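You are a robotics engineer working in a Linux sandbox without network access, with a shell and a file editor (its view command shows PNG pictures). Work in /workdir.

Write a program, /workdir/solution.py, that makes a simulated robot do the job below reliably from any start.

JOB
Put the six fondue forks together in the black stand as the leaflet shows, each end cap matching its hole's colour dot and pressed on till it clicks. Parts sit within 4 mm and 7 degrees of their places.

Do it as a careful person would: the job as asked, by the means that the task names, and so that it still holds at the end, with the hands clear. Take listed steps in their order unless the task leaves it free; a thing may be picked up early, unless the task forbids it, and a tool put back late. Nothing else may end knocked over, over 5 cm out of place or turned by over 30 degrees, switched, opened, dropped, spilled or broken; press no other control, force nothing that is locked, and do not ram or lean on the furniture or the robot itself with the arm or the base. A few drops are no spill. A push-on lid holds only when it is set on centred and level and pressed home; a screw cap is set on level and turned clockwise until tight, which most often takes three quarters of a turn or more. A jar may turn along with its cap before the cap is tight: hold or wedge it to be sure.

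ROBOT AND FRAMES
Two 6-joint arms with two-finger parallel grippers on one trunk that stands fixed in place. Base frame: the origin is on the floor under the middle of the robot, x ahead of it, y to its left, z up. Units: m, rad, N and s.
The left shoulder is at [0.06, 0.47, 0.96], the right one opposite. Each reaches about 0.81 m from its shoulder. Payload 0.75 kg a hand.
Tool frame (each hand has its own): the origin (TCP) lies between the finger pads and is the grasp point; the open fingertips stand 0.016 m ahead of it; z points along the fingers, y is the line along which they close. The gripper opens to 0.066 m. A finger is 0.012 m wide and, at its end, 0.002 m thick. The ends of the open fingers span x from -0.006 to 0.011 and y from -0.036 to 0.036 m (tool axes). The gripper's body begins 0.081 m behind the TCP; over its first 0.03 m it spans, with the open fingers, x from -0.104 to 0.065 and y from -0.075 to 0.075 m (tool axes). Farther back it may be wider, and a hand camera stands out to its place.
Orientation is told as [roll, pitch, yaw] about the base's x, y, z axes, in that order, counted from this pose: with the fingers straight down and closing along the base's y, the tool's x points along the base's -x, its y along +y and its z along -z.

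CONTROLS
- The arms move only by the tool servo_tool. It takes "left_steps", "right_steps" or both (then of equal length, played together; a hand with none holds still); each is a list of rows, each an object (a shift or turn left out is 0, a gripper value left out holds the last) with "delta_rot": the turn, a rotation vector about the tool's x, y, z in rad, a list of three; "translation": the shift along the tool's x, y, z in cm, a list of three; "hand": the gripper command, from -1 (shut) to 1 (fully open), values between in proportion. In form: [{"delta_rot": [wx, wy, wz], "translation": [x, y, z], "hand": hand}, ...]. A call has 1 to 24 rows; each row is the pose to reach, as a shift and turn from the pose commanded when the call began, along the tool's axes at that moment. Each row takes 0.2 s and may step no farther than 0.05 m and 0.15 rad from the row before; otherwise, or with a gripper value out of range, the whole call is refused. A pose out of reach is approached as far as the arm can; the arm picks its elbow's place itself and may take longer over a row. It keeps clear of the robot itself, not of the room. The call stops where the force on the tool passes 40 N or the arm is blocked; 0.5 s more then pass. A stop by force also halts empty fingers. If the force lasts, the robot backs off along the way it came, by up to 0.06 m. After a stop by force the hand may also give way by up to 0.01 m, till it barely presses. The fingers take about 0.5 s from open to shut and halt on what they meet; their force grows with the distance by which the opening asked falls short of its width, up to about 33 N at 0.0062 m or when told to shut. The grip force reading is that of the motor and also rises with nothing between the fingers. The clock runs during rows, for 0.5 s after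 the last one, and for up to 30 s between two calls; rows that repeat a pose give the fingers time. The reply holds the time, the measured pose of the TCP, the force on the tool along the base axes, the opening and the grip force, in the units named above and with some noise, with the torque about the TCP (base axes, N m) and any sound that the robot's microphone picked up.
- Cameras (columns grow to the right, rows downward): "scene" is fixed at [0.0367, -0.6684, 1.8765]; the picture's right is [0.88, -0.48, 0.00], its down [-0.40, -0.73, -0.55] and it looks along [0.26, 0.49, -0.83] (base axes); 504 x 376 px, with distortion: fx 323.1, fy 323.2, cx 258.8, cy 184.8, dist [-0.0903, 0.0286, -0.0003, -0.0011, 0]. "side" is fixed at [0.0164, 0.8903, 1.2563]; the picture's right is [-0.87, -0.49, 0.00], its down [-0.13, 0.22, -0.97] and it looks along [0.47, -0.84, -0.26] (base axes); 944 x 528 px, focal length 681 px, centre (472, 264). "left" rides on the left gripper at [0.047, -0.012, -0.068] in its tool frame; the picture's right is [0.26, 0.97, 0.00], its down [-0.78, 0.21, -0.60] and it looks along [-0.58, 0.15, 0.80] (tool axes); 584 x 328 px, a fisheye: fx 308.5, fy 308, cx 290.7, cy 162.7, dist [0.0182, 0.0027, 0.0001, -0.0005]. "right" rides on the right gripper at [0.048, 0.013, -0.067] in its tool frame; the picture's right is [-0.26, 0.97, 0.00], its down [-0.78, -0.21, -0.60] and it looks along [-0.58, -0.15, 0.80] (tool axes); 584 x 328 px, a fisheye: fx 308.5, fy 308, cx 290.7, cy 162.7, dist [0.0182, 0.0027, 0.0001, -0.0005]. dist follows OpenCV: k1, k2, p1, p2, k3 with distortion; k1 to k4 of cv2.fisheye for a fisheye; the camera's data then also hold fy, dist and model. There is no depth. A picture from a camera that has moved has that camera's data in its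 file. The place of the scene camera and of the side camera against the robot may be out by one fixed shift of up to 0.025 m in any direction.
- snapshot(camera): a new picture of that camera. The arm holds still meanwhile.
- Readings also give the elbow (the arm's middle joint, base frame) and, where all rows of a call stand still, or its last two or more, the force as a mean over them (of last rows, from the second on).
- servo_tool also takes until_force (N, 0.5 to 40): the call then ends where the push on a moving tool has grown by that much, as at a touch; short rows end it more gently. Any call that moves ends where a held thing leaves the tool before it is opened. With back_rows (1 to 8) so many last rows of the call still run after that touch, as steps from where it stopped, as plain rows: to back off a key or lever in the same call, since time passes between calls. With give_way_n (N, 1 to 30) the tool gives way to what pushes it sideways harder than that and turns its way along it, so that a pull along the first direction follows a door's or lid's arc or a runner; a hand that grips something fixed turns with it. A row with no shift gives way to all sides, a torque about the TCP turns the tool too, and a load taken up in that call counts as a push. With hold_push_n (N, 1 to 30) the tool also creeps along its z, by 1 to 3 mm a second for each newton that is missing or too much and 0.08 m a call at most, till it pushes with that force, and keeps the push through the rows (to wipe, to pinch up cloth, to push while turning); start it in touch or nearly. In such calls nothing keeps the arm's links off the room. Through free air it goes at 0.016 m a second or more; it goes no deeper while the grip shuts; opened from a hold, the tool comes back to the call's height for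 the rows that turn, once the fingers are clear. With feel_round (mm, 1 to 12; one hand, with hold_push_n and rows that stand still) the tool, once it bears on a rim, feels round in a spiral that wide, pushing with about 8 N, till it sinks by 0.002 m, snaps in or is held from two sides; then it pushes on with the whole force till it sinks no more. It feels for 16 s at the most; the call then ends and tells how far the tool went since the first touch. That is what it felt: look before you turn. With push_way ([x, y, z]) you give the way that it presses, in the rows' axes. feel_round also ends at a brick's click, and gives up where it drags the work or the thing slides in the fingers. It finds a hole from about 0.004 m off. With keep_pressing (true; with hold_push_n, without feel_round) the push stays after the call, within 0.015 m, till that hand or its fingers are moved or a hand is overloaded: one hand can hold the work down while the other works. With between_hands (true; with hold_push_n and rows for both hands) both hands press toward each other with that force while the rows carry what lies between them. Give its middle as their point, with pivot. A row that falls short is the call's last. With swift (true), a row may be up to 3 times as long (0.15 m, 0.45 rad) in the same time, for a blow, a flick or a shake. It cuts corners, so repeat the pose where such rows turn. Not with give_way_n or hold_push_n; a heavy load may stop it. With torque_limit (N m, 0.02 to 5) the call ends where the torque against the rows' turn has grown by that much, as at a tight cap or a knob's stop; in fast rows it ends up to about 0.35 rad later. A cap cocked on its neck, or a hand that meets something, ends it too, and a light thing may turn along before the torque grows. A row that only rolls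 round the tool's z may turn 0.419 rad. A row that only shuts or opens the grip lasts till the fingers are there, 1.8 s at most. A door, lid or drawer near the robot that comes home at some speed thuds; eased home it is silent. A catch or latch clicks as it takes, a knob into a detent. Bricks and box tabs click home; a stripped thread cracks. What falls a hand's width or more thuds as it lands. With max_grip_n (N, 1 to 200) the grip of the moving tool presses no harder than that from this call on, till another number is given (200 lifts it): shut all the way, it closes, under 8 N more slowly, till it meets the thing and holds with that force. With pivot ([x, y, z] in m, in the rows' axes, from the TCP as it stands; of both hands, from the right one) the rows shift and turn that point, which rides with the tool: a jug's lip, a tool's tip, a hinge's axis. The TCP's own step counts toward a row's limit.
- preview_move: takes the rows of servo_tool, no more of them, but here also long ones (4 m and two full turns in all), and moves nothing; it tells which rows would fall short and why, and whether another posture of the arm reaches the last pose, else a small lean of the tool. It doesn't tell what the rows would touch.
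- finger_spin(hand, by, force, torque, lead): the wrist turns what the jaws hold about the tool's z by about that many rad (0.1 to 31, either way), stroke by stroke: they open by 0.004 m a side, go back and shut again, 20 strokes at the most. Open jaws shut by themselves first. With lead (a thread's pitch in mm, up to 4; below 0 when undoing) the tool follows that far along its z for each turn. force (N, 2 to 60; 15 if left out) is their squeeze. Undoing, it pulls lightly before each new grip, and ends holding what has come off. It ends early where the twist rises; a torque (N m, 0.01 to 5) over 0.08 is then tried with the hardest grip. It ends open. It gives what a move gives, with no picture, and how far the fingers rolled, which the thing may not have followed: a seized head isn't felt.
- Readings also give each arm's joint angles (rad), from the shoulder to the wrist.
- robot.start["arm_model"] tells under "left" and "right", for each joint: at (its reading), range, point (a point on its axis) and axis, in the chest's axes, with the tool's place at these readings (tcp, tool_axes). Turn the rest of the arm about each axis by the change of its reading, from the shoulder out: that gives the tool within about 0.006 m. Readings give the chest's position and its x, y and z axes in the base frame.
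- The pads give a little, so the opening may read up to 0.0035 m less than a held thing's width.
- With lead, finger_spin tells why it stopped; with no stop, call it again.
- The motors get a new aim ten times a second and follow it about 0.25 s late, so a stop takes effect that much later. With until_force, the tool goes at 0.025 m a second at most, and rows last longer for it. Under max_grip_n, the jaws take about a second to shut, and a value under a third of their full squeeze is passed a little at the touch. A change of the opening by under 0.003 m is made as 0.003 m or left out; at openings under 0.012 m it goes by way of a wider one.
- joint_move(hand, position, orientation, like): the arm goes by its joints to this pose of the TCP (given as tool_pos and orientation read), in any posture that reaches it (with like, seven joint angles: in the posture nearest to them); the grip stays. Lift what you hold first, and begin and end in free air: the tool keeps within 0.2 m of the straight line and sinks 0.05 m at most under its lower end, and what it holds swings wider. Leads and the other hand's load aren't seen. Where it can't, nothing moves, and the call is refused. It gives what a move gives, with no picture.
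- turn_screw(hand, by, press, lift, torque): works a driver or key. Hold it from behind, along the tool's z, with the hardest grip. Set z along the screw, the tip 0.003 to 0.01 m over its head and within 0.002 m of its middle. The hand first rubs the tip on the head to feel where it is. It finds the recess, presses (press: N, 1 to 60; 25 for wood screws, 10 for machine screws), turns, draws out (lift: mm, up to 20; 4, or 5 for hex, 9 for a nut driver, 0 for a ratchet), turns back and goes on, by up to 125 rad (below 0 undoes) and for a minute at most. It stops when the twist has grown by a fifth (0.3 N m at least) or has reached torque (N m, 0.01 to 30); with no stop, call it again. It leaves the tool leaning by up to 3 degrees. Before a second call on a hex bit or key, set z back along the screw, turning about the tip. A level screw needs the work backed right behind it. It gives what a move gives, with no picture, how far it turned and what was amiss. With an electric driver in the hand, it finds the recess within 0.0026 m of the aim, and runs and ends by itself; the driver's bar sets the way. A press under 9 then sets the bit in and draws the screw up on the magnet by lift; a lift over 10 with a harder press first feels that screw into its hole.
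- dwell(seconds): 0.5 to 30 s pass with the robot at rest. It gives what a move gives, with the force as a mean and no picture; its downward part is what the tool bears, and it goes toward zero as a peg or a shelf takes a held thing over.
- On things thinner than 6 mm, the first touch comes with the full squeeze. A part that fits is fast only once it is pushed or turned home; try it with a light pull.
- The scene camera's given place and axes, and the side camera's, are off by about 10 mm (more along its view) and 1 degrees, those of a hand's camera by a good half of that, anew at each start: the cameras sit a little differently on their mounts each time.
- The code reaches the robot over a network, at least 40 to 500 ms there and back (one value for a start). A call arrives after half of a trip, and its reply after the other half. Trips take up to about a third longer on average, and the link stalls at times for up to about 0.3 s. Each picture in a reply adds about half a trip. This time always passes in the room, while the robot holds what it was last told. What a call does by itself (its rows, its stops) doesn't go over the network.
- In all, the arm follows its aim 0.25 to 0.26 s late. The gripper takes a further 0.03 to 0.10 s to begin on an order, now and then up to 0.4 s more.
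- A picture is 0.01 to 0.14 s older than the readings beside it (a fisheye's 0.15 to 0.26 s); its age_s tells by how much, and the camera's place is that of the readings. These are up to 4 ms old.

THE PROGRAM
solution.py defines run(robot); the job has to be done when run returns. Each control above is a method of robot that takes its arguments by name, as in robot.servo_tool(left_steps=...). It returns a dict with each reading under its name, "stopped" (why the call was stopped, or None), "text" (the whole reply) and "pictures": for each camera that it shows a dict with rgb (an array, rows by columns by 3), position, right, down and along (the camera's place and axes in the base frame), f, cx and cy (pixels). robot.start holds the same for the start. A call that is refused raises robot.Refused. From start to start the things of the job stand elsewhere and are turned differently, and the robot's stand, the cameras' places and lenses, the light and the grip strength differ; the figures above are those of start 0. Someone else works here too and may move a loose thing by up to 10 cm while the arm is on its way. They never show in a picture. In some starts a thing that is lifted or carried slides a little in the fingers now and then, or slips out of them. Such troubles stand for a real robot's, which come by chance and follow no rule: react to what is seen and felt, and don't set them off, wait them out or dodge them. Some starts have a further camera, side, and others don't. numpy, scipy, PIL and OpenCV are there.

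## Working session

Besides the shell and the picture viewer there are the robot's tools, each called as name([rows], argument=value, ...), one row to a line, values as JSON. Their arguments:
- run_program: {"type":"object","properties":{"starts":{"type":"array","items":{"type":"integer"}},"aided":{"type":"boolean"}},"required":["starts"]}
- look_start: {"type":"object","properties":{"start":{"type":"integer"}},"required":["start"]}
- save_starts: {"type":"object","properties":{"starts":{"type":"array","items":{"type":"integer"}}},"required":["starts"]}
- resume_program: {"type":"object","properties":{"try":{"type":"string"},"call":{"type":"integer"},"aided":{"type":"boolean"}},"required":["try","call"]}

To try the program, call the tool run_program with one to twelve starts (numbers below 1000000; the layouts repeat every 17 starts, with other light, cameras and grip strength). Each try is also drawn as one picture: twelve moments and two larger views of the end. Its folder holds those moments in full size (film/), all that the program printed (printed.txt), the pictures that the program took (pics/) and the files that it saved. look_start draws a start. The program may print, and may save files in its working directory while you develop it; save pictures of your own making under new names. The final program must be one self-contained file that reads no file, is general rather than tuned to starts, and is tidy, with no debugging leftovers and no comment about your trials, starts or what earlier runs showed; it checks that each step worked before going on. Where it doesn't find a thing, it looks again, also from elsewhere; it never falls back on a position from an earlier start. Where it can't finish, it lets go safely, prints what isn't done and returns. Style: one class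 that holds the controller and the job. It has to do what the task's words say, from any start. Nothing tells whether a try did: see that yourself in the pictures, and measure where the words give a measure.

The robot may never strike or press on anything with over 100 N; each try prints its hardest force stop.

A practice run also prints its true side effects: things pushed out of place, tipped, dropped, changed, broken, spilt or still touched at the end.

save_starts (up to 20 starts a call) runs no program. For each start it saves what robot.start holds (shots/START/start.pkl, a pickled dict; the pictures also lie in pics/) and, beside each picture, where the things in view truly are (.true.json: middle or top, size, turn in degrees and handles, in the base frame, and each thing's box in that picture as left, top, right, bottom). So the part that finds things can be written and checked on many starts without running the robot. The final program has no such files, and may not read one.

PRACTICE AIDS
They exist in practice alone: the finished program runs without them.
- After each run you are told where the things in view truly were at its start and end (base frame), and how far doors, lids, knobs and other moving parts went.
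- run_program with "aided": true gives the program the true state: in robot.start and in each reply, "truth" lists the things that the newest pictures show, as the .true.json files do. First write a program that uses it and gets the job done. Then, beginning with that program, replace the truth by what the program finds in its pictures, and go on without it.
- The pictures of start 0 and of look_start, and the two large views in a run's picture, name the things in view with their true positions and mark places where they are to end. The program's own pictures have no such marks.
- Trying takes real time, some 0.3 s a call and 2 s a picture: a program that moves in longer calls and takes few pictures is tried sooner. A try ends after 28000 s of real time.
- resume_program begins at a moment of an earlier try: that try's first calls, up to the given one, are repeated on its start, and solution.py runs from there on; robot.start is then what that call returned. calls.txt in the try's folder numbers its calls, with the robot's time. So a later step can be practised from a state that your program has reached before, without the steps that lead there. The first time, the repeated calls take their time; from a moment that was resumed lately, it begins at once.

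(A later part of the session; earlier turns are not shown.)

View /workdir/v/a.png

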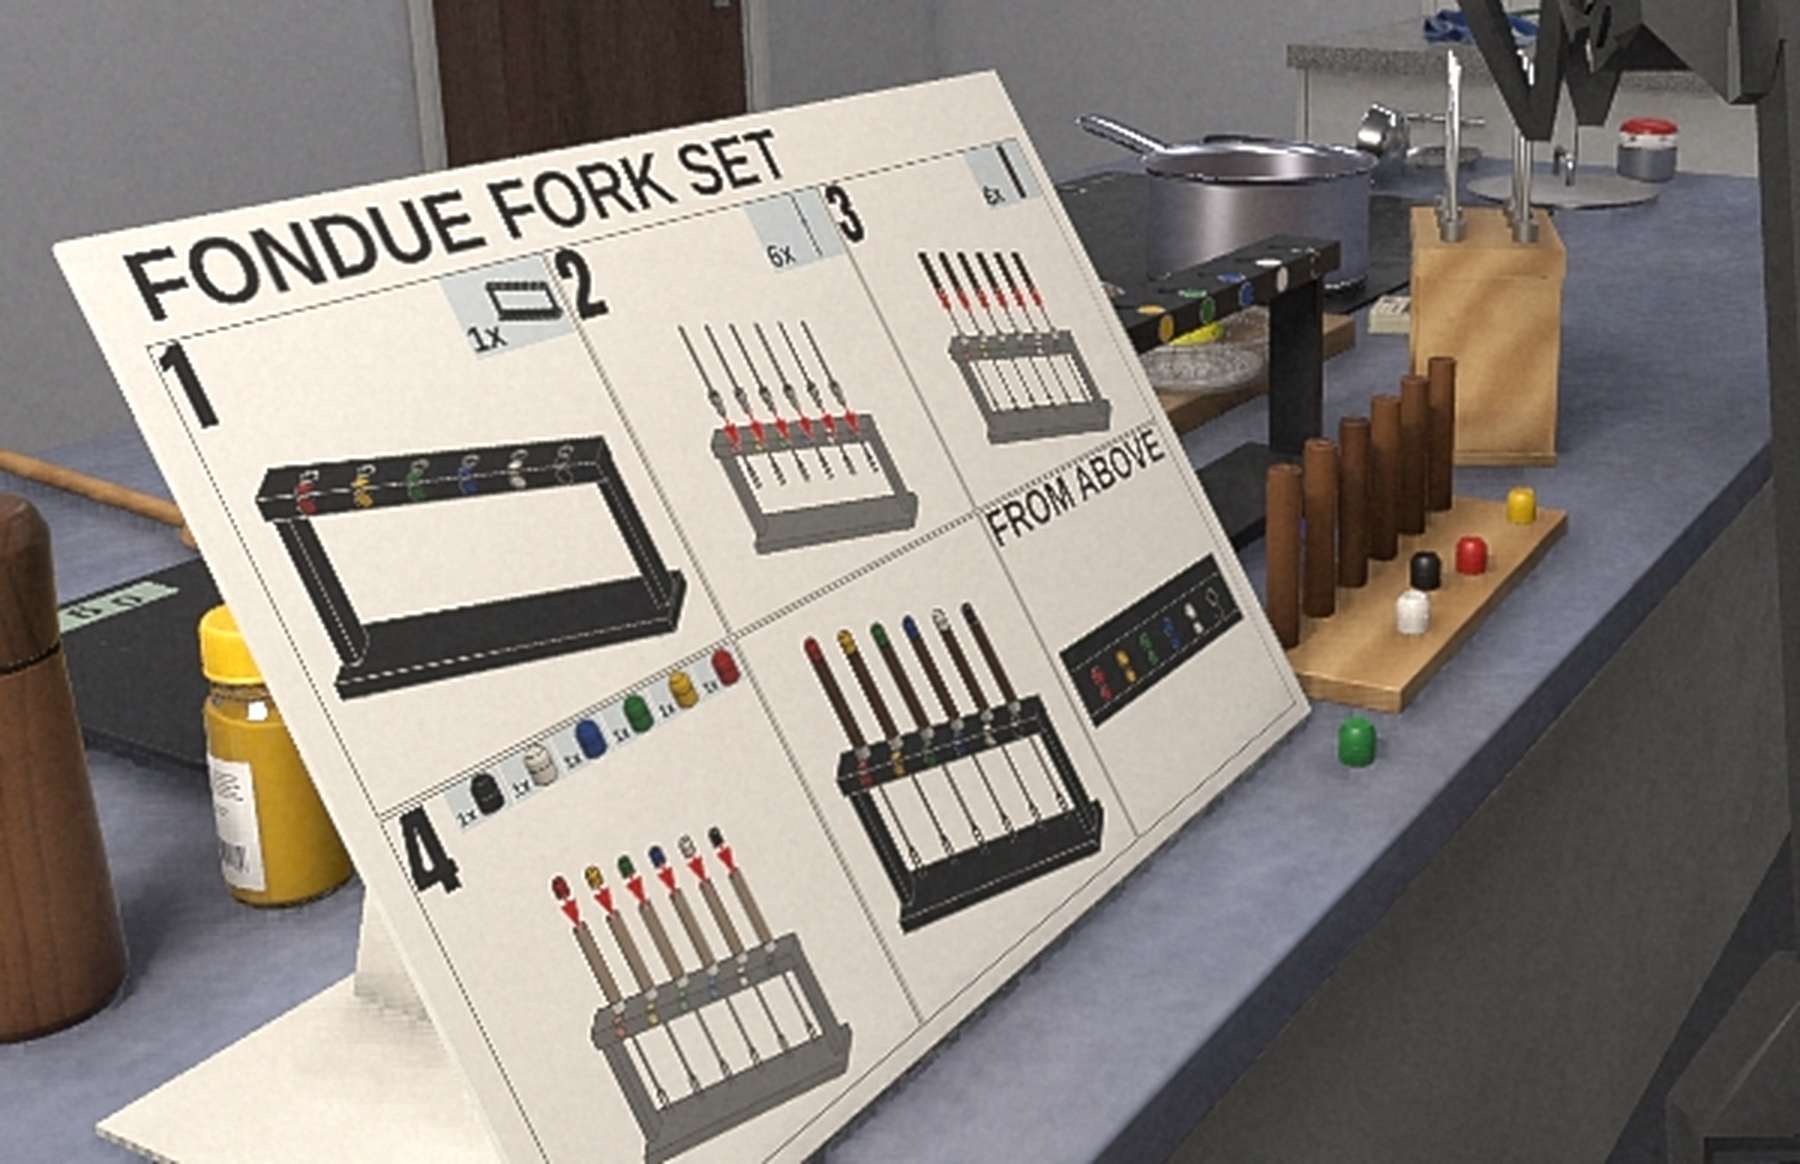

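View /workdir/v/b.png

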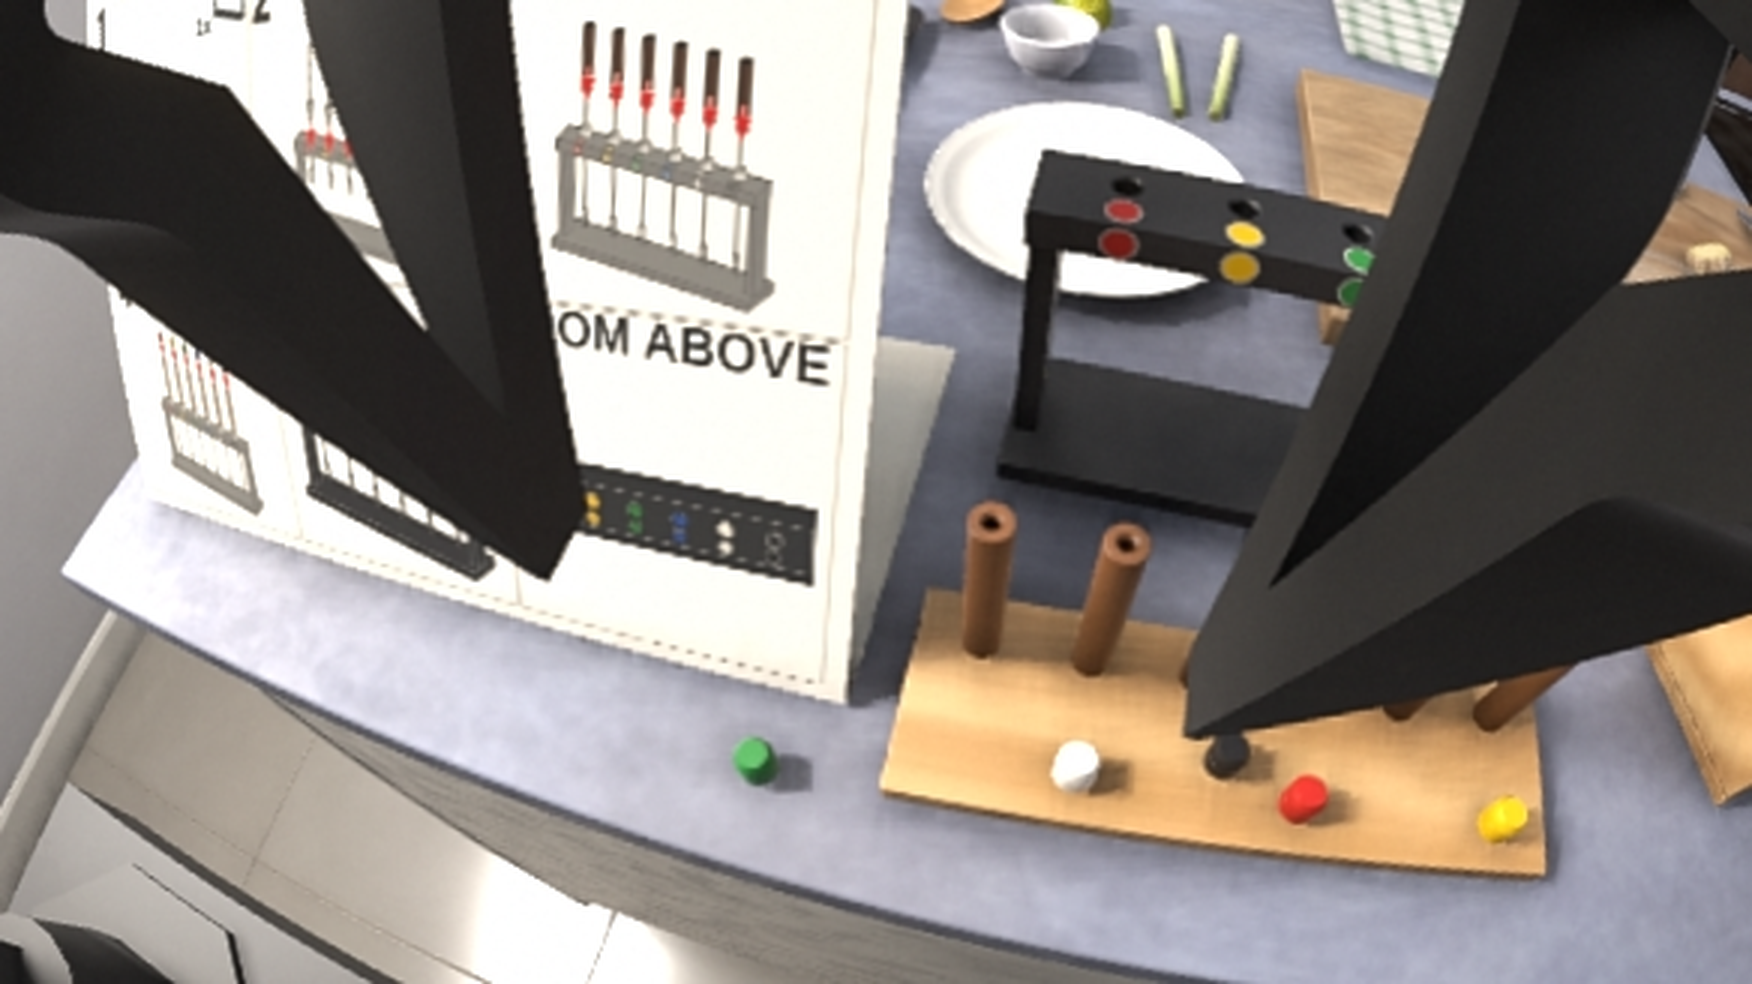

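View /workdir/v/c.png

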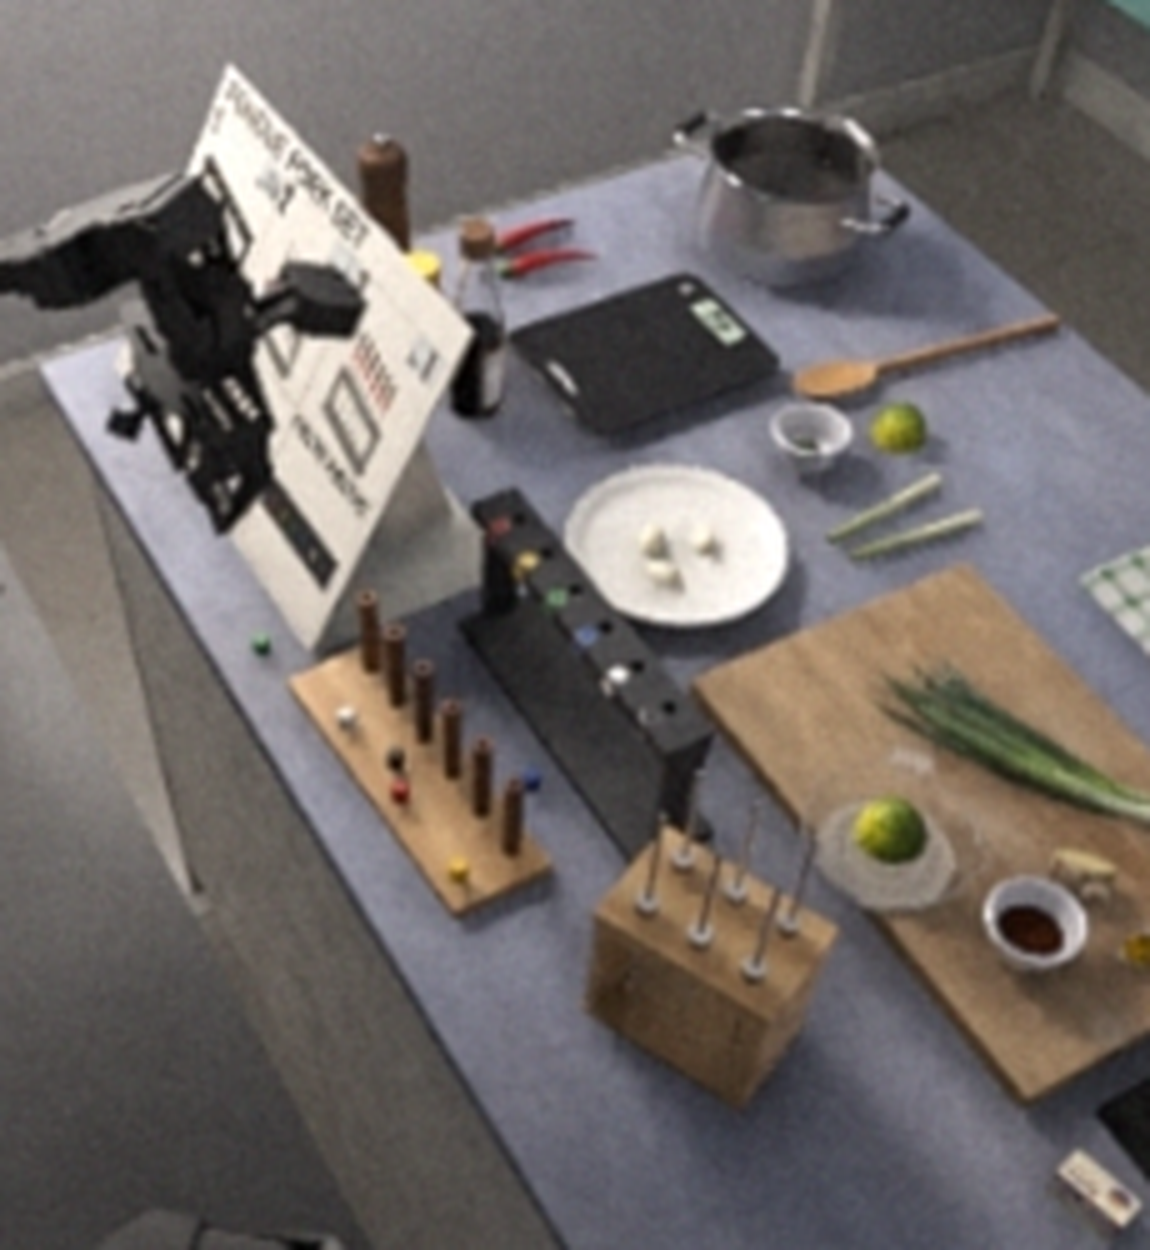

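```bash
cd /workdir; cat > t_list.py <<'E'
import json,glob,pickle
for s in range(17):
    seen={}
    for f in sorted(glob.glob(f'shots/{s}/pics/*.true.json')):
        for t in json.load(open(f))['things']:
            seen[(t['name'],tuple(t['centre']))]=t
    d=pickle.load(open(f'shots/{s}/start.pkl','rb'))
    print('== start',s, list(d['pictures']), d['left_tool_pos'],d['right_tool_pos'],d['chest position'], d['arm_model']['left']['point'][1], 'scene',d['pictures']['scene']['position'])
    names=sorted(set(k[0] for k in seen))
    for n in names:
        L=[t for k,t in seen.items() if k[0]==n]
        print('  ',n,L[0]['size'],[ (*t['centre'],t['yaw']) if i==0 else tuple(t['centre']) for i,t in enumerate(L)], set(t['tilt'] for t in L))
E
python3 t_list.py
```

```text
== start 0 ['scene', 'right', 'left', 'side'] [0.2695, 0.1082, 1.164] [0.2509, -0.6581, 1.1608] [0.0, -0.0001, 0.9598] [0.06, 0.47, 0.0] scene [ 0.0367 -0.6684  1.8765]
   end cap [0.015, 0.015, 0.016] [(0.346, -0.011, 0.92, -87.0), (0.351, -0.095, 0.92), (0.319, 0.186, 0.908)] {0}
   fork handle [0.015, 0.015, 0.082] [(0.386, 0.118, 0.953, -87.0), (0.388, 0.076, 0.953), (0.39, 0.034, 0.953), (0.392, -0.008, 0.953), (0.394, -0.05, 0.953), (0.396, -0.092, 0.953)] {0}
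   fork stand [0.28, 0.07, 0.14] [(0.505, -0.01, 0.97, -90.0)] {0}
   fork stem [0.015, 0.015, 0.22] [(0.406, -0.243, 1.023, -66.0), (0.445, -0.226, 1.023), (0.423, -0.279, 1.023), (0.461, -0.262, 1.023), (0.439, -0.316, 1.023), (0.477, -0.299, 1.023)] {0}
== start 1 ['scene', 'right', 'left', 'side'] [0.3077, 0.1757, 1.1642] [0.3002, -0.4708, 1.1558] [-0.0, 0.0001, 0.9601] [0.06, 0.47, 0.0] scene [0.8363 0.5627 1.799 ]
   end cap [0.015, 0.015, 0.016] [(0.317, 0.078, 0.92, -91.0), (0.315, -0.006, 0.92), (0.319, 0.254, 0.908)] {0}
   fork handle [0.015, 0.015, 0.082] [(0.366, 0.203, 0.953, -91.0), (0.365, 0.161, 0.953), (0.364, 0.119, 0.953), (0.363, 0.077, 0.953), (0.362, 0.035, 0.953), (0.361, -0.007, 0.953)] {0}
   fork stand [0.28, 0.07, 0.14] [(0.485, 0.093, 0.97, -97.0)] {0}
   fork stem [0.015, 0.015, 0.22] [(0.449, -0.153, 1.023, -114.0), (0.487, -0.169, 1.023), (0.433, -0.189, 1.023), (0.471, -0.206, 1.023), (0.417, -0.226, 1.023), (0.455, -0.243, 1.023)] {0}
== start 2 ['scene', 'right', 'left', 'side'] [0.2888, 0.2056, 1.1641] [0.2997, -0.4706, 1.1556] [0.0001, -0.0, 0.9601] [0.06, 0.47, 0.0] scene [ 0.0725 -0.5074  1.8537]
   end cap [0.015, 0.015, 0.016] [(0.495, 0.132, 0.908, -119.0), (0.373, 0.046, 0.92), (0.408, 0.31, 0.908)] {0}
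   fork handle [0.015, 0.015, 0.082] [(0.425, 0.255, 0.953, -92.0), (0.424, 0.213, 0.953), (0.423, 0.171, 0.953), (0.422, 0.129, 0.953), (0.42, 0.087, 0.953), (0.419, 0.045, 0.953)] {0}
   fork stand [0.28, 0.07, 0.14] [(0.555, 0.14, 0.97, -90.0)] {0}
   fork stem [0.015, 0.015, 0.22] [(0.444, -0.059, 1.023, -93.0), (0.486, -0.062, 1.023), (0.442, -0.099, 1.023), (0.484, -0.101, 1.023), (0.44, -0.139, 1.023), (0.482, -0.141, 1.023)] {0}
== start 3 ['scene', 'right', 'left', 'side'] [0.3062, 0.1785, 1.1639] [0.2765, -0.0852, 1.1626] [-0.0001, 0.0001, 0.9601] [0.06, 0.47, 0.0] scene [-0.2593 -0.4347  1.2282]
   end cap [0.015, 0.015, 0.016] [(0.335, 0.041, 0.92, -86.0), (0.331, -0.03, 0.92), (0.336, 0.253, 0.908)] {0}
   fork handle [0.015, 0.015, 0.082] [(0.373, 0.17, 0.953, -86.0), (0.376, 0.128, 0.953), (0.378, 0.086, 0.953), (0.381, 0.044, 0.953), (0.383, 0.002, 0.953), (0.386, -0.04, 0.953)] {0}
   fork stand [0.28, 0.07, 0.14] [(0.505, 0.04, 0.97, -90.0)] {0}
   fork stem [0.015, 0.015, 0.22] [(0.377, -0.142, 1.023, -104.0), (0.417, -0.153, 1.023), (0.367, -0.181, 1.023), (0.408, -0.191, 1.023), (0.357, -0.22, 1.023), (0.398, -0.23, 1.023)] {0}
== start 4 ['scene', 'right', 'left', 'side'] [0.3109, 0.2807, 1.1924] [0.2999, -0.471, 1.1557] [0.0001, -0.0003, 0.96] [0.06, 0.47, 0.0] scene [0.7294 0.7554 1.8439]
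   end cap [0.015, 0.015, 0.016] [(0.346, 0.156, 0.92, -74.0), (0.333, 0.062, 0.92), (0.33, 0.381, 0.908)] {0}
   fork handle [0.015, 0.015, 0.082] [(0.381, 0.284, 0.953, -90.0), (0.381, 0.242, 0.953), (0.38, 0.2, 0.953), (0.38, 0.158, 0.953), (0.38, 0.116, 0.953), (0.38, 0.074, 0.953)] {0}
   fork stand [0.28, 0.07, 0.14] [(0.503, 0.176, 0.97, -89.0)] {0}
   fork stem [0.015, 0.015, 0.22] [(0.415, -0.03, 1.023, -88.0), (0.457, -0.028, 1.023), (0.417, -0.07, 1.023), (0.459, -0.068, 1.023), (0.418, -0.11, 1.023), (0.46, -0.108, 1.023)] {0}
== start 5 ['scene', 'right', 'left', 'side'] [0.2743, 0.095, 1.1632] [0.2731, -0.0953, 1.1633] [0.0, 0.0, 0.9599] [0.06, 0.47, 0.0] scene [ 0.471  -0.5343  1.6185]
   end cap [0.015, 0.015, 0.016] [(0.436, 0.0, 0.908, -106.0), (0.292, -0.114, 0.908), (0.342, 0.207, 0.908)] {0}
   fork handle [0.015, 0.015, 0.082] [(0.384, 0.108, 0.953, -90.0), (0.385, 0.066, 0.953), (0.385, 0.024, 0.953), (0.385, -0.018, 0.953), (0.385, -0.06, 0.953), (0.386, -0.102, 0.953)] {0}
   fork stand [0.28, 0.07, 0.14] [(0.514, 0.019, 0.97, -94.0)] {0}
   fork stem [0.015, 0.015, 0.22] [(0.363, -0.183, 1.023, -89.0), (0.405, -0.183, 1.023), (0.363, -0.223, 1.023), (0.405, -0.223, 1.023), (0.363, -0.263, 1.023), (0.405, -0.263, 1.023)] {0}
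== start 6 ['scene', 'right', 'left', 'side'] [0.2803, 0.217, 1.1642] [0.2998, -0.4704, 1.1555] [0.0, 0.0001, 0.9601] [0.06, 0.47, 0.0] scene [-0.1847 -0.535   1.6352]
   end cap [0.015, 0.015, 0.016] [(0.395, 0.157, 0.92, -92.0), (0.56, -0.046, 0.908), (0.362, 0.339, 0.908)] {0}
   fork handle [0.015, 0.015, 0.082] [(0.445, 0.281, 0.953, -92.0), (0.443, 0.239, 0.953), (0.442, 0.197, 0.953), (0.44, 0.155, 0.953), (0.439, 0.113, 0.953), (0.438, 0.071, 0.953)] {0}
   fork stand [0.28, 0.07, 0.14] [(0.574, 0.159, 0.97, -91.0)] {0}
   fork stem [0.015, 0.015, 0.22] [(0.402, -0.069, 1.023, -104.0), (0.443, -0.079, 1.023), (0.393, -0.108, 1.023), (0.433, -0.118, 1.023), (0.383, -0.146, 1.023), (0.424, -0.157, 1.023)] {0}
== start 7 ['scene', 'right', 'left', 'side'] [0.2842, 0.2123, 1.1646] [0.3, -0.4697, 1.1552] [-0.0001, -0.0, 0.9602] [0.06, 0.47, 0.0] scene [1.2639 0.7887 2.005 ]
   end cap [0.015, 0.015, 0.016] [(0.34, 0.071, 0.92, -88.0), (0.499, -0.088, 0.908), (0.329, 0.231, 0.908)] {0}
   fork handle [0.015, 0.015, 0.082] [(0.38, 0.199, 0.953, -88.0), (0.382, 0.157, 0.953), (0.384, 0.115, 0.953), (0.386, 0.073, 0.953), (0.387, 0.031, 0.953), (0.389, -0.011, 0.953)] {0}
   fork stand [0.28, 0.07, 0.14] [(0.505, 0.09, 0.97, -90.0)] {0}
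   fork stem [0.015, 0.015, 0.22] [(0.396, -0.125, 1.023, -88.0), (0.438, -0.123, 1.023), (0.397, -0.165, 1.023), (0.439, -0.163, 1.023), (0.399, -0.205, 1.023), (0.441, -0.203, 1.023)] {0}
== start 8 ['scene', 'right', 'left', 'side'] [0.2998, 0.2923, 1.1647] [0.3001, -0.4701, 1.1554] [-0.0, 0.0001, 0.9599] [0.06, 0.47, 0.0] scene [-0.2636 -0.5265  1.6028]
   end cap [0.015, 0.015, 0.016] [(0.435, 0.149, 0.908, -125.0), (0.3, 0.073, 0.908), (0.341, 0.302, 0.908)] {0}
   fork handle [0.015, 0.015, 0.082] [(0.397, 0.265, 0.953, -90.0), (0.397, 0.223, 0.953), (0.397, 0.181, 0.953), (0.397, 0.139, 0.953), (0.397, 0.097, 0.953), (0.397, 0.055, 0.953)] {0}
   fork stand [0.28, 0.07, 0.14] [(0.512, 0.166, 0.97, -96.0)] {0}
   fork stem [0.015, 0.015, 0.22] [(0.432, -0.065, 1.023, -74.0), (0.473, -0.054, 1.023), (0.443, -0.103, 1.023), (0.483, -0.092, 1.023), (0.454, -0.142, 1.023), (0.494, -0.131, 1.023)] {0}
== start 9 ['scene', 'right', 'left', 'side'] [0.2748, 0.0925, 1.1637] [0.2503, -0.6586, 1.1609] [0.0, 0.0001, 0.9599] [0.06, 0.47, 0.0] scene [ 0.5166 -0.7239  1.8828]
   end cap [0.015, 0.015, 0.016] [(0.351, -0.011, 0.92, -90.0), (0.407, -0.153, 0.908), (0.307, 0.145, 0.908)] {0}
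   fork handle [0.015, 0.015, 0.082] [(0.397, 0.115, 0.953, -90.0), (0.397, 0.073, 0.953), (0.397, 0.031, 0.953), (0.397, -0.011, 0.953), (0.397, -0.053, 0.953), (0.397, -0.095, 0.953)] {0}
   fork stand [0.28, 0.07, 0.14] [(0.482, 0.001, 0.97, -87.0)] {0}
   fork stem [0.015, 0.015, 0.22] [(0.431, -0.254, 1.023, -81.0), (0.472, -0.248, 1.023), (0.437, -0.293, 1.023), (0.479, -0.287, 1.023), (0.443, -0.333, 1.023), (0.485, -0.327, 1.023)] {0}
== start 10 ['scene', 'right', 'left', 'side'] [0.3044, 0.1822, 1.1637] [0.2701, -0.6368, 1.1663] [0.0, -0.0, 0.9599] [0.06, 0.47, 0.0] scene [0.7118 0.5014 1.9392]
   end cap [0.015, 0.015, 0.016] [(0.351, 0.039, 0.92, -90.0), (0.306, -0.08, 0.908), (0.294, 0.19, 0.908)] {0}
   fork handle [0.015, 0.015, 0.082] [(0.397, 0.165, 0.953, -90.0), (0.397, 0.123, 0.953), (0.397, 0.081, 0.953), (0.397, 0.039, 0.953), (0.397, -0.003, 0.953), (0.397, -0.045, 0.953)] {0}
   fork stand [0.28, 0.07, 0.14] [(0.505, 0.04, 0.97, -90.0)] {0}
   fork stem [0.015, 0.015, 0.22] [(0.39, -0.171, 1.023, -63.0), (0.428, -0.152, 1.023), (0.408, -0.207, 1.023), (0.446, -0.188, 1.023), (0.426, -0.243, 1.023), (0.464, -0.224, 1.023)] {0}
== start 11 ['scene', 'right', 'left', 'side'] [0.285, 0.2117, 1.1643] [0.3001, -0.4694, 1.1557] [0.0, 0.0001, 0.96] [0.06, 0.47, 0.0] scene [-0.2871 -0.863   1.7765]
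   end cap [0.015, 0.015, 0.016] [(0.382, 0.141, 0.92, -90.0), (0.428, 0.009, 0.908), (0.364, 0.35, 0.908)] {0}
   fork handle [0.015, 0.015, 0.082] [(0.427, 0.267, 0.953, -90.0), (0.428, 0.225, 0.953), (0.428, 0.183, 0.953), (0.428, 0.141, 0.953), (0.428, 0.099, 0.953), (0.429, 0.057, 0.953)] {0}
   fork stand [0.28, 0.07, 0.14] [(0.557, 0.166, 0.97, -91.0)] {0}
   fork stem [0.015, 0.015, 0.22] [(0.451, -0.101, 1.023, -99.0), (0.492, -0.107, 1.023), (0.444, -0.14, 1.023), (0.486, -0.147, 1.023), (0.438, -0.18, 1.023), (0.48, -0.186, 1.023)] {0}
== start 12 ['scene', 'right', 'left', 'side'] [0.2916, 0.2025, 1.1639] [0.3001, -0.4706, 1.1557] [-0.0, 0.0001, 0.96] [0.06, 0.47, 0.0] scene [-0.3641 -0.784   1.8353]
   end cap [0.015, 0.015, 0.016] [(0.367, 0.068, 0.92, -91.0), (0.364, -0.015, 0.92), (0.309, 0.193, 0.908)] {0}
   fork handle [0.015, 0.015, 0.082] [(0.416, 0.193, 0.953, -91.0), (0.415, 0.151, 0.953), (0.414, 0.109, 0.953), (0.412, 0.067, 0.953), (0.411, 0.025, 0.953), (0.41, -0.017, 0.953)] {0}
   fork stand [0.28, 0.07, 0.14] [(0.505, 0.116, 0.97, -85.0)] {0}
   fork stem [0.015, 0.015, 0.22] [(0.355, -0.157, 1.023, -70.0), (0.394, -0.143, 1.023), (0.369, -0.195, 1.023), (0.408, -0.18, 1.023), (0.382, -0.232, 1.023), (0.422, -0.218, 1.023)] {0}
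== start 13 ['scene', 'right', 'left', 'side'] [0.3001, 0.471, 1.1575] [0.2013, -0.6979, 1.1591] [0.0001, 0.0002, 0.9601] [0.06, 0.47, 0.0] scene [-0.0963  0.5874  1.6897]
   end cap [0.015, 0.015, 0.016] [(0.355, -0.146, 0.92, -128.0), (0.327, -0.227, 0.907), (0.323, 0.02, 0.908)] {0, 90}
   fork handle [0.015, 0.015, 0.082] [(0.397, 0.015, 0.953, -90.0), (0.397, -0.027, 0.953), (0.397, -0.069, 0.953), (0.397, -0.111, 0.953), (0.397, -0.153, 0.953), (0.397, -0.195, 0.953)] {0}
   fork stand [0.28, 0.07, 0.14] [(0.505, -0.11, 0.97, -90.0)] {0}
   fork stem [0.015, 0.015, 0.22] [(0.387, -0.364, 1.023, -76.0), (0.428, -0.354, 1.023), (0.397, -0.403, 1.023), (0.438, -0.393, 1.023), (0.407, -0.442, 1.023), (0.448, -0.432, 1.023)] {0}
== start 14 ['scene', 'right', 'left', 'side'] [0.3081, 0.1762, 1.1644] [0.3002, -0.4699, 1.1554] [0.0001, -0.0001, 0.9602] [0.06, 0.47, 0.0] scene [-0.2862 -0.5552  2.096 ]
   end cap [0.015, 0.015, 0.016] [(0.358, 0.081, 0.92, -90.0), (0.358, -0.003, 0.92), (0.318, 0.235, 0.908)] {0}
   fork handle [0.015, 0.015, 0.082] [(0.405, 0.207, 0.953, -90.0), (0.405, 0.165, 0.953), (0.404, 0.123, 0.953), (0.404, 0.081, 0.953), (0.404, 0.039, 0.953), (0.404, -0.003, 0.953)] {0}
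   fork stand [0.28, 0.07, 0.14] [(0.506, 0.111, 0.97, -80.0)] {0}
   fork stem [0.015, 0.015, 0.22] [(0.372, -0.146, 1.023, -87.0), (0.414, -0.144, 1.023), (0.374, -0.186, 1.023), (0.416, -0.184, 1.023), (0.376, -0.226, 1.023), (0.418, -0.224, 1.023)] {0}
== start 15 ['scene', 'right', 'left', 'side'] [0.2745, 0.0956, 1.1631] [0.2482, -0.6609, 1.1567] [0.0, 0.0002, 0.9601] [0.06, 0.47, 0.0] scene [ 0.0445 -0.6054  1.931 ]
   end cap [0.015, 0.015, 0.016] [(0.351, -0.011, 0.92, -90.0), (0.385, -0.14, 0.908), (0.321, 0.194, 0.908)] {0}
   fork handle [0.015, 0.015, 0.082] [(0.397, 0.115, 0.953, -90.0), (0.397, 0.073, 0.953), (0.397, 0.031, 0.953), (0.397, -0.011, 0.953), (0.397, -0.053, 0.953), (0.397, -0.095, 0.953)] {0}
   fork stand [0.28, 0.07, 0.14] [(0.503, -0.012, 0.97, -90.0)] {0}
   fork stem [0.015, 0.015, 0.22] [(0.424, -0.233, 1.023, -120.0), (0.46, -0.254, 1.023), (0.404, -0.268, 1.023), (0.44, -0.289, 1.023), (0.384, -0.303, 1.023), (0.421, -0.324, 1.023)] {0}
== start 16 ['scene', 'right', 'left', 'side'] [0.2562, 0.1367, 1.1642] [0.2793, -0.6243, 1.1586] [0.0, 0.0001, 0.9601] [0.06, 0.47, 0.0] scene [ 0.2549 -0.7394  1.8545]
   end cap [0.015, 0.015, 0.016] [(0.349, 0.06, 0.92, -90.0), (0.35, -0.024, 0.92), (0.303, 0.153, 0.908)] {0}
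   fork handle [0.015, 0.015, 0.082] [(0.394, 0.186, 0.953, -90.0), (0.395, 0.144, 0.953), (0.395, 0.102, 0.953), (0.395, 0.06, 0.953), (0.396, 0.018, 0.953), (0.396, -0.024, 0.953)] {0}
   fork stand [0.28, 0.07, 0.14] [(0.499, 0.066, 0.97, -103.0)] {0}
   fork stem [0.015, 0.015, 0.22] [(0.433, -0.144, 1.023, -95.0), (0.475, -0.148, 1.023), (0.43, -0.184, 1.023), (0.472, -0.188, 1.023), (0.426, -0.224, 1.023), (0.468, -0.228, 1.023)] {0}
```

```bash
cd /workdir; python3 -c "
from PIL import Image,ImageDraw
for k,rng in enumerate([range(0,9),range(9,17)]):
    W=Image.new('RGB',(504*3+0,376*3))
    for i,s in enumerate(rng):
        im=Image.open(f'shots/{s}/pics/000_scene.png').convert('RGB'); print(s,im.size)
        im=im.resize((504,376)); ImageDraw.Draw(im).text((5,5),str(s),fill=(255,255,0))
        W.paste(im,(504*(i%3),376*(i//3)))
    W.save(f'v/scenes{k}.png')
"
```

```text
0 (504, 376)
1 (504, 376)
2 (504, 376)
3 (504, 376)
4 (504, 376)
5 (504, 376)
6 (504, 376)
7 (504, 376)
8 (504, 376)
9 (504, 376)
10 (504, 376)
11 (504, 376)
12 (504, 376)
13 (504, 376)
14 (504, 376)
15 (504, 376)
16 (504, 376)
```

View /workdir/v/scenes0.png

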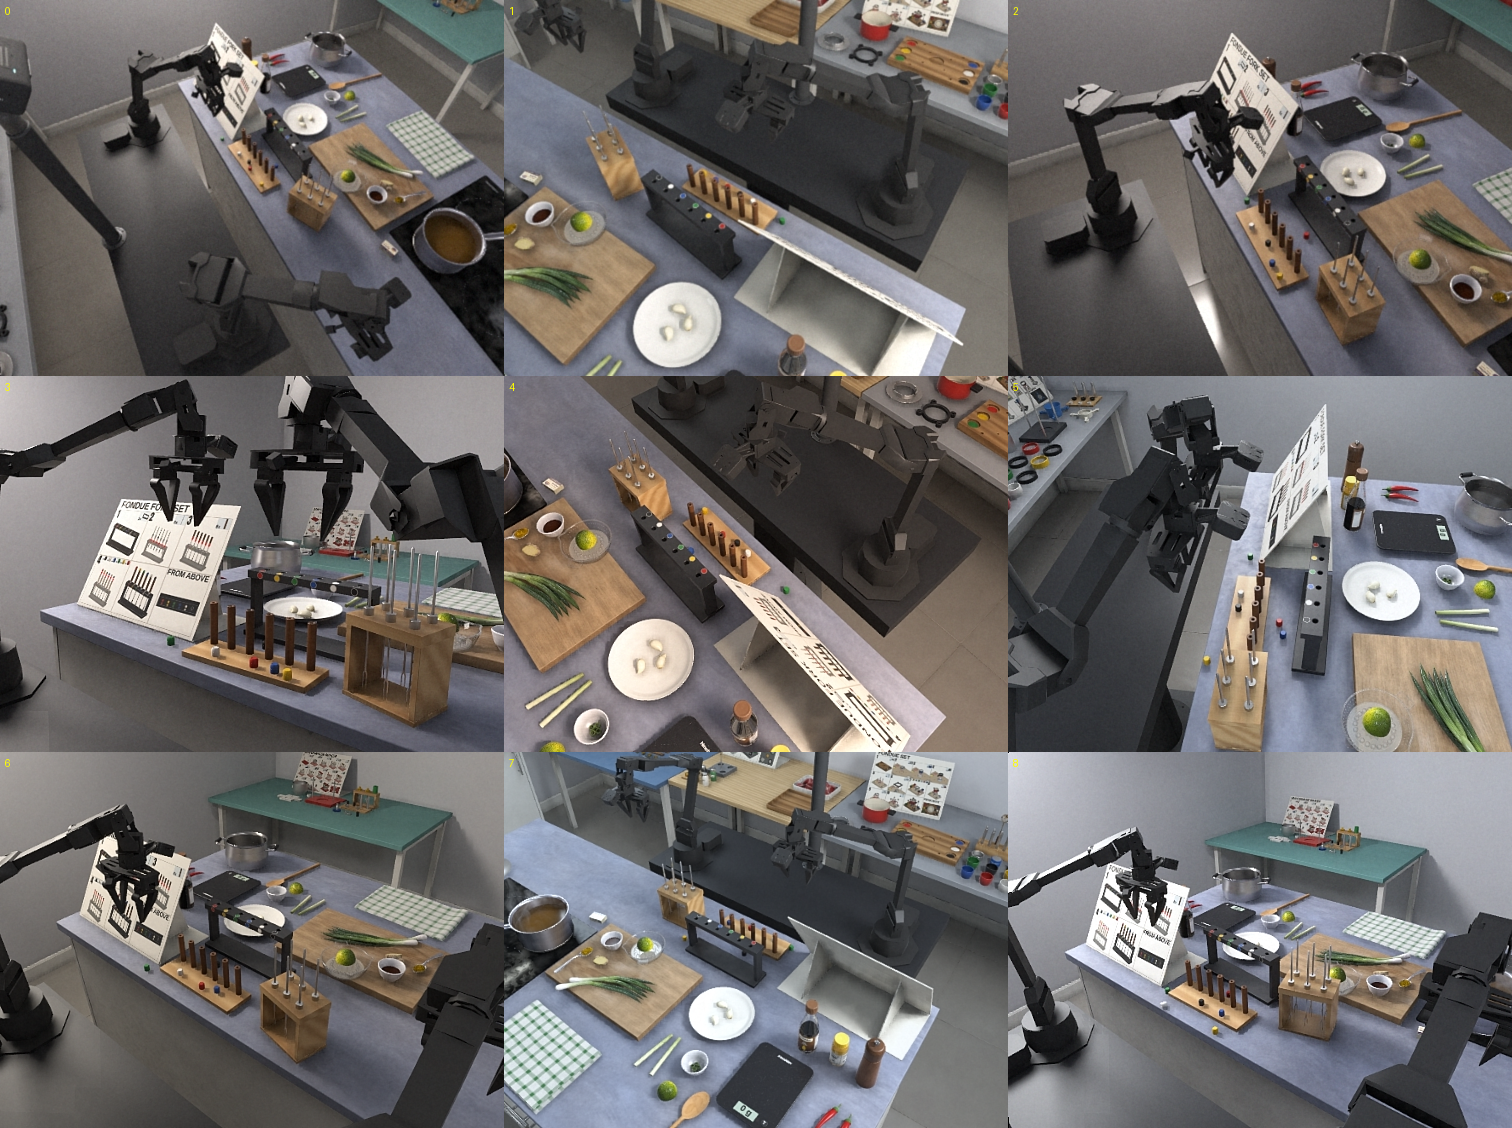

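View /workdir/v/scenes1.png

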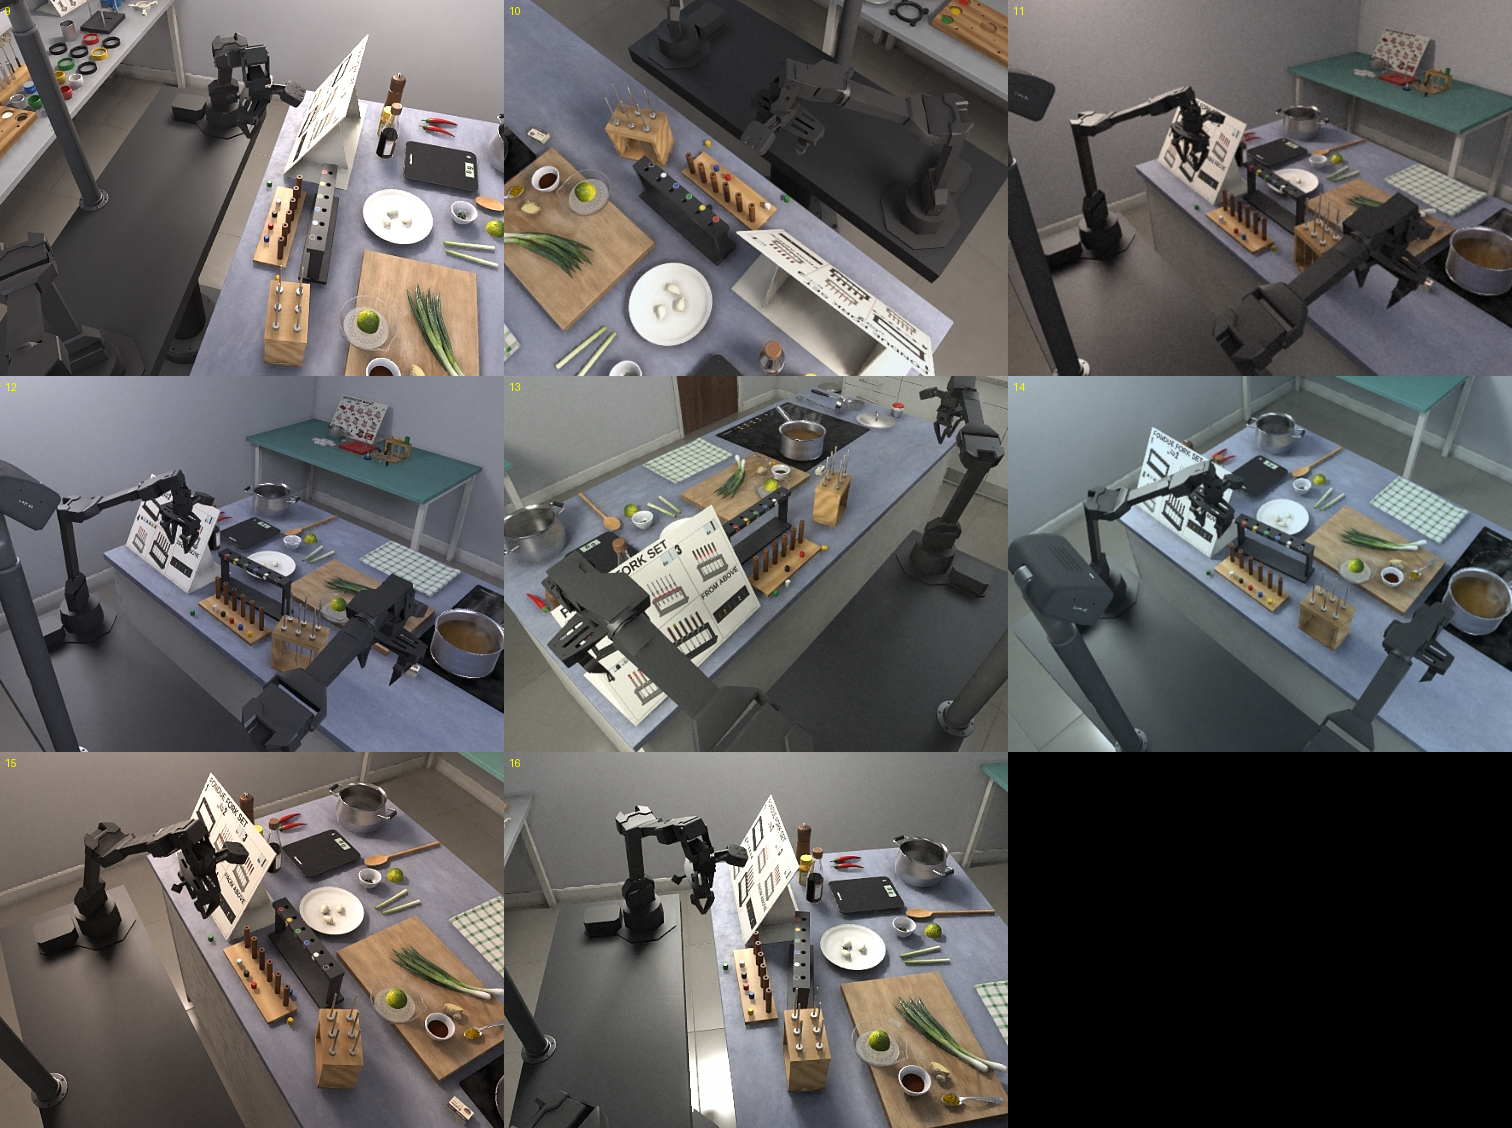

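```bash
cd /workdir; cat > solution.py <<'E'
import numpy as np, pickle, time, os
from scipy.spatial.transform import Rotation as Ro
R0=np.diag([-1.,1,-1])
def rot(o): return Ro.from_euler('xyz',o).as_matrix()@R0
def tool(yaw,tilt,roll=0):
    # tilt below horizontal, deg
    return Ro.from_euler('ZY',[yaw,tilt-90],degrees=True).as_matrix()@R0@Ro.from_euler('z',roll,degrees=True).as_matrix()
def run(robot):
    log=[]; st={'r':robot.start}
    print(os.getcwd(), os.listdir('.'), [a for a in dir(robot) if not a.startswith('_')])
    def pose(h): return np.array(st['r'][h+'_tool_pos']),rot(st['r'][h+'_orientation'])
    def move(h,p,R,n=None):
        p0,Ra=pose(h); d=Ra.T@(np.array(p)-p0); w=Ro.from_matrix(Ra.T@R).as_rotvec()
        n=n or int(max(1,np.ceil(np.linalg.norm(d)/0.03),np.ceil(np.linalg.norm(w)/0.12)))
        rows=[{'translation':(d*100*(i+1)/n).tolist(),'delta_rot':(w*(i+1)/n).tolist()} for i in range(n)]
        t=time.time(); r=robot.servo_tool(**{h+'_steps':rows}); st['r']=r; log.append(r)
        p1,R1=pose(h)
        print(h,n,'err mm',np.round((p1-p)*1000,1),'deg',np.round(np.degrees(Ro.from_matrix(R1@R.T).as_rotvec()),2),r['stopped'],list(r['pictures']),r['time_s'],r[h+'_wrist_force'],round(time.time()-t,1))
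    def snap(c):
        t=time.time(); r=robot.snapshot(camera=c); log.append(r); print('snap',c,list(r['pictures']),r.get('time_s'),round(time.time()-t,1))
        return r
    move('left',[0.33,0.08,1.12],tool(0,75)); print(st['r']['text']); print(st['r'].keys())
    print(snap('left')['text'])
    move('left',[0.43,0.06,1.10],tool(-10,80)); snap('left')
    for i in range(3): move('left',[0.43,0.06,1.10],tool(-10,80))
    move('left',[0.375,0.06,1.03],tool(-10,90)); snap('left')
    move('left',[0.33,0.06,1.03],tool(-10,90)); snap('left')
    move('left',[0.33,0.06,0.97],tool(-10,70)); snap('left')
    move('left',[0.28,0.15,1.15],tool(-10,70)); snap('left')
    move('right',[0.30,-0.33,1.15],tool(20,70)); snap('right')
    move('right',[0.36,-0.31,1.10],tool(24,45)); snap('right')
    move('right',[0.35,-0.31,1.04],tool(24,45)); snap('right')
    move('right',[0.35,-0.31,0.98],tool(24,50)); snap('right')
    print(robot.preview_move(right_steps=[{'translation':[0,0,60]}]))
    pickle.dump(log,open('log.pkl','wb'))
E
```

```text
(no output)
```

run_program(starts=[0], aided=true)

```text
start 0: the program ran to its end; ended at 21 s after 24 calls; force stops 0; side effects: none; picture: runs/002_start0/film.png
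truly, at the start (base frame, m): fork stand middle [0.505, -0.01, 0.97], turned -90.0 degrees; fork stem middle [0.406, -0.243, 1.023], turned -66.0 degrees; fork handle middle [0.386, 0.118, 0.953], turned -87.0 degrees; fork stem middle [0.445, -0.226, 1.023], turned -66.0 degrees; fork handle middle [0.388, 0.076, 0.953], turned -87.0 degrees; fork stem middle [0.423, -0.279, 1.023], turned -66.0 degrees; fork handle middle [0.39, 0.034, 0.953], turned -87.0 degrees; fork stem middle [0.461, -0.262, 1.023], turned -66.0 degrees; fork handle middle [0.392, -0.008, 0.953], turned -87.0 degrees; fork stem middle [0.439, -0.316, 1.023], turned -66.0 degrees; fork handle middle [0.394, -0.05, 0.953], turned -87.0 degrees; fork stem middle [0.477, -0.299, 1.023], turned -66.0 degrees; fork handle middle [0.396, -0.092, 0.953], turned -87.0 degrees; end cap middle [0.346, -0.011, 0.92], turned -87.0 degrees; end cap middle [0.351, -0.095, 0.92], turned -87.0 degrees; end cap middle [0.319, 0.186, 0.908], turned -13.0 degrees
truly, at the end (base frame, m): fork stand middle [0.505, -0.01, 0.97], turned -90.0 degrees; fork stem middle [0.406, -0.243, 1.023], turned -66.0 degrees; fork handle middle [0.386, 0.118, 0.953], turned -87.0 degrees; fork stem middle [0.445, -0.226, 1.023], turned -66.0 degrees; fork handle middle [0.388, 0.076, 0.953], turned -87.0 degrees; fork stem middle [0.423, -0.279, 1.023], turned -66.0 degrees; fork handle middle [0.39, 0.034, 0.953], turned -87.0 degrees; fork stem middle [0.461, -0.262, 1.023], turned -66.0 degrees; fork handle middle [0.392, -0.008, 0.953], turned -87.0 degrees; fork stem middle [0.439, -0.316, 1.023], turned -66.0 degrees; fork handle middle [0.394, -0.05, 0.953], turned -87.0 degrees; fork stem middle [0.477, -0.299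, 1.023], turned -66.0 degrees; fork handle middle [0.396, -0.092, 0.953], turned -87.0 degrees; end cap middle [0.346, -0.011, 0.92], turned -87.0 degrees; end cap middle [0.351, -0.095, 0.92], turned -87.0 degrees; end cap middle [0.319, 0.186, 0.908], turned -13.0 degrees
hes the last pose from here)', 'right hand would fall short': 'row 1 (row 1: joint 2 at its end (1 is at the shoulder); short by 0.138 m and 0.0 rad; no clear posture reaches the last pose from here)', 'truth': [{'name': 'fork stand', 'centre': [0.505, -0.01, 0.97], 'size': [0.28, 0.07, 0.14], 'yaw': -90.0, 'tilt': 0, 'foot_top_z': [0.9, 1.04]}, {'name': 'fork stem', 'centre': [0.406, -0.243, 1.023], 'size': [0.015, 0.015, 0.22], 'yaw': -66.0, 'tilt': 0, 'foot_top_z': [0.913, 1.133]}, {'name': 'fork handle', 'centre': [0.386, 0.118, 0.953], 'size': [0.015, 0.015, 0.082], 'yaw': -87.0, 'tilt': 0, 'foot_top_z': [0.912, 0.994]}, {'name': 'fork stem', 'centre': [0.445, -0.226, 1.023], 'size': [0.015, 0.015, 0.22], 'yaw': -66.0, 'tilt': 0, 'foot_top_z': [0.913, 1.133]}, {'name': 'fork handle', 'centre': [0.388, 0.076, 0.953], 'size': [0.015, 0.015, 0.082], 'yaw': -87.0, 'tilt': 0, 'foot_top_z': [0.912, 0.994]}, {'name': 'fork stem', 'centre': [0.423, -0.279, 1.023], 'size': [0.015, 0.015, 0.22], 'yaw': -66.0, 'tilt': 0, 'foot_top_z': [0.913, 1.133]}, {'name': 'fork handle', 'centre': [0.39, 0.034, 0.953], 'size': [0.015, 0.015, 0.082], 'yaw': -87.0, 'tilt': 0, 'foot_top_z': [0.912, 0.994]}, {'name': 'fork stem', 'centre': [0.461, -0.262, 1.023], 'size': [0.015, 0.015, 0.22], 'yaw': -66.0, 'tilt': 0, 'foot_top_z': [0.913, 1.133]}, {'name': 'fork handle', 'centre': [0.392, -0.008, 0.953], 'size': [0.015, 0.015, 0.082], 'yaw': -87.0, 'tilt': 0, 'foot_top_z': [0.912, 0.994]}, {'name': 'fork stem', 'centre': [0.439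, -0.316, 1.023], 'size': [0.015, 0.015, 0.22], 'yaw': -66.0, 'tilt': 0, 'foot_top_z': [0.913, 1.133]}, {'name': 'fork handle', 'centre': [0.394, -0.05, 0.953], 'size': [0.015, 0.015, 0.082], 'yaw': -87.0, 'tilt': 0, 'foot_top_z': [0.912, 0.994]}, {'name': 'fork stem', 'centre': [0.477, -0.299, 1.023], 'size': [0.015, 0.015, 0.22], 'yaw': -66.0, 'tilt': 0, 'foot_top_z': [0.913, 1.133]}, {'name': 'fork handle', 'centre': [0.396, -0.092, 0.953], 'size': [0.015, 0.015, 0.082], 'yaw': -87.0, 'tilt': 0, 'foot_top_z': [0.912, 0.994]}, {'name': 'end cap', 'centre': [0.346, -0.011, 0.92], 'size': [0.015, 0.015, 0.016], 'yaw': -87.0, 'tilt': 0, 'foot_top_z': [0.912, 0.928]}, {'name': 'end cap', 'centre': [0.351, -0.095, 0.92], 'size': [0.015, 0.015, 0.016], 'yaw': -87.0, 'tilt': 0, 'foot_top_z': [0.912, 0.928]}, {'name': 'end cap', 'centre': [0.319, 0.186, 0.908], 'size': [0.015, 0.015, 0.016], 'yaw': -13.0, 'tilt': 0, 'foot_top_z': [0.9, 0.916]}], 'pictures': {}}
```

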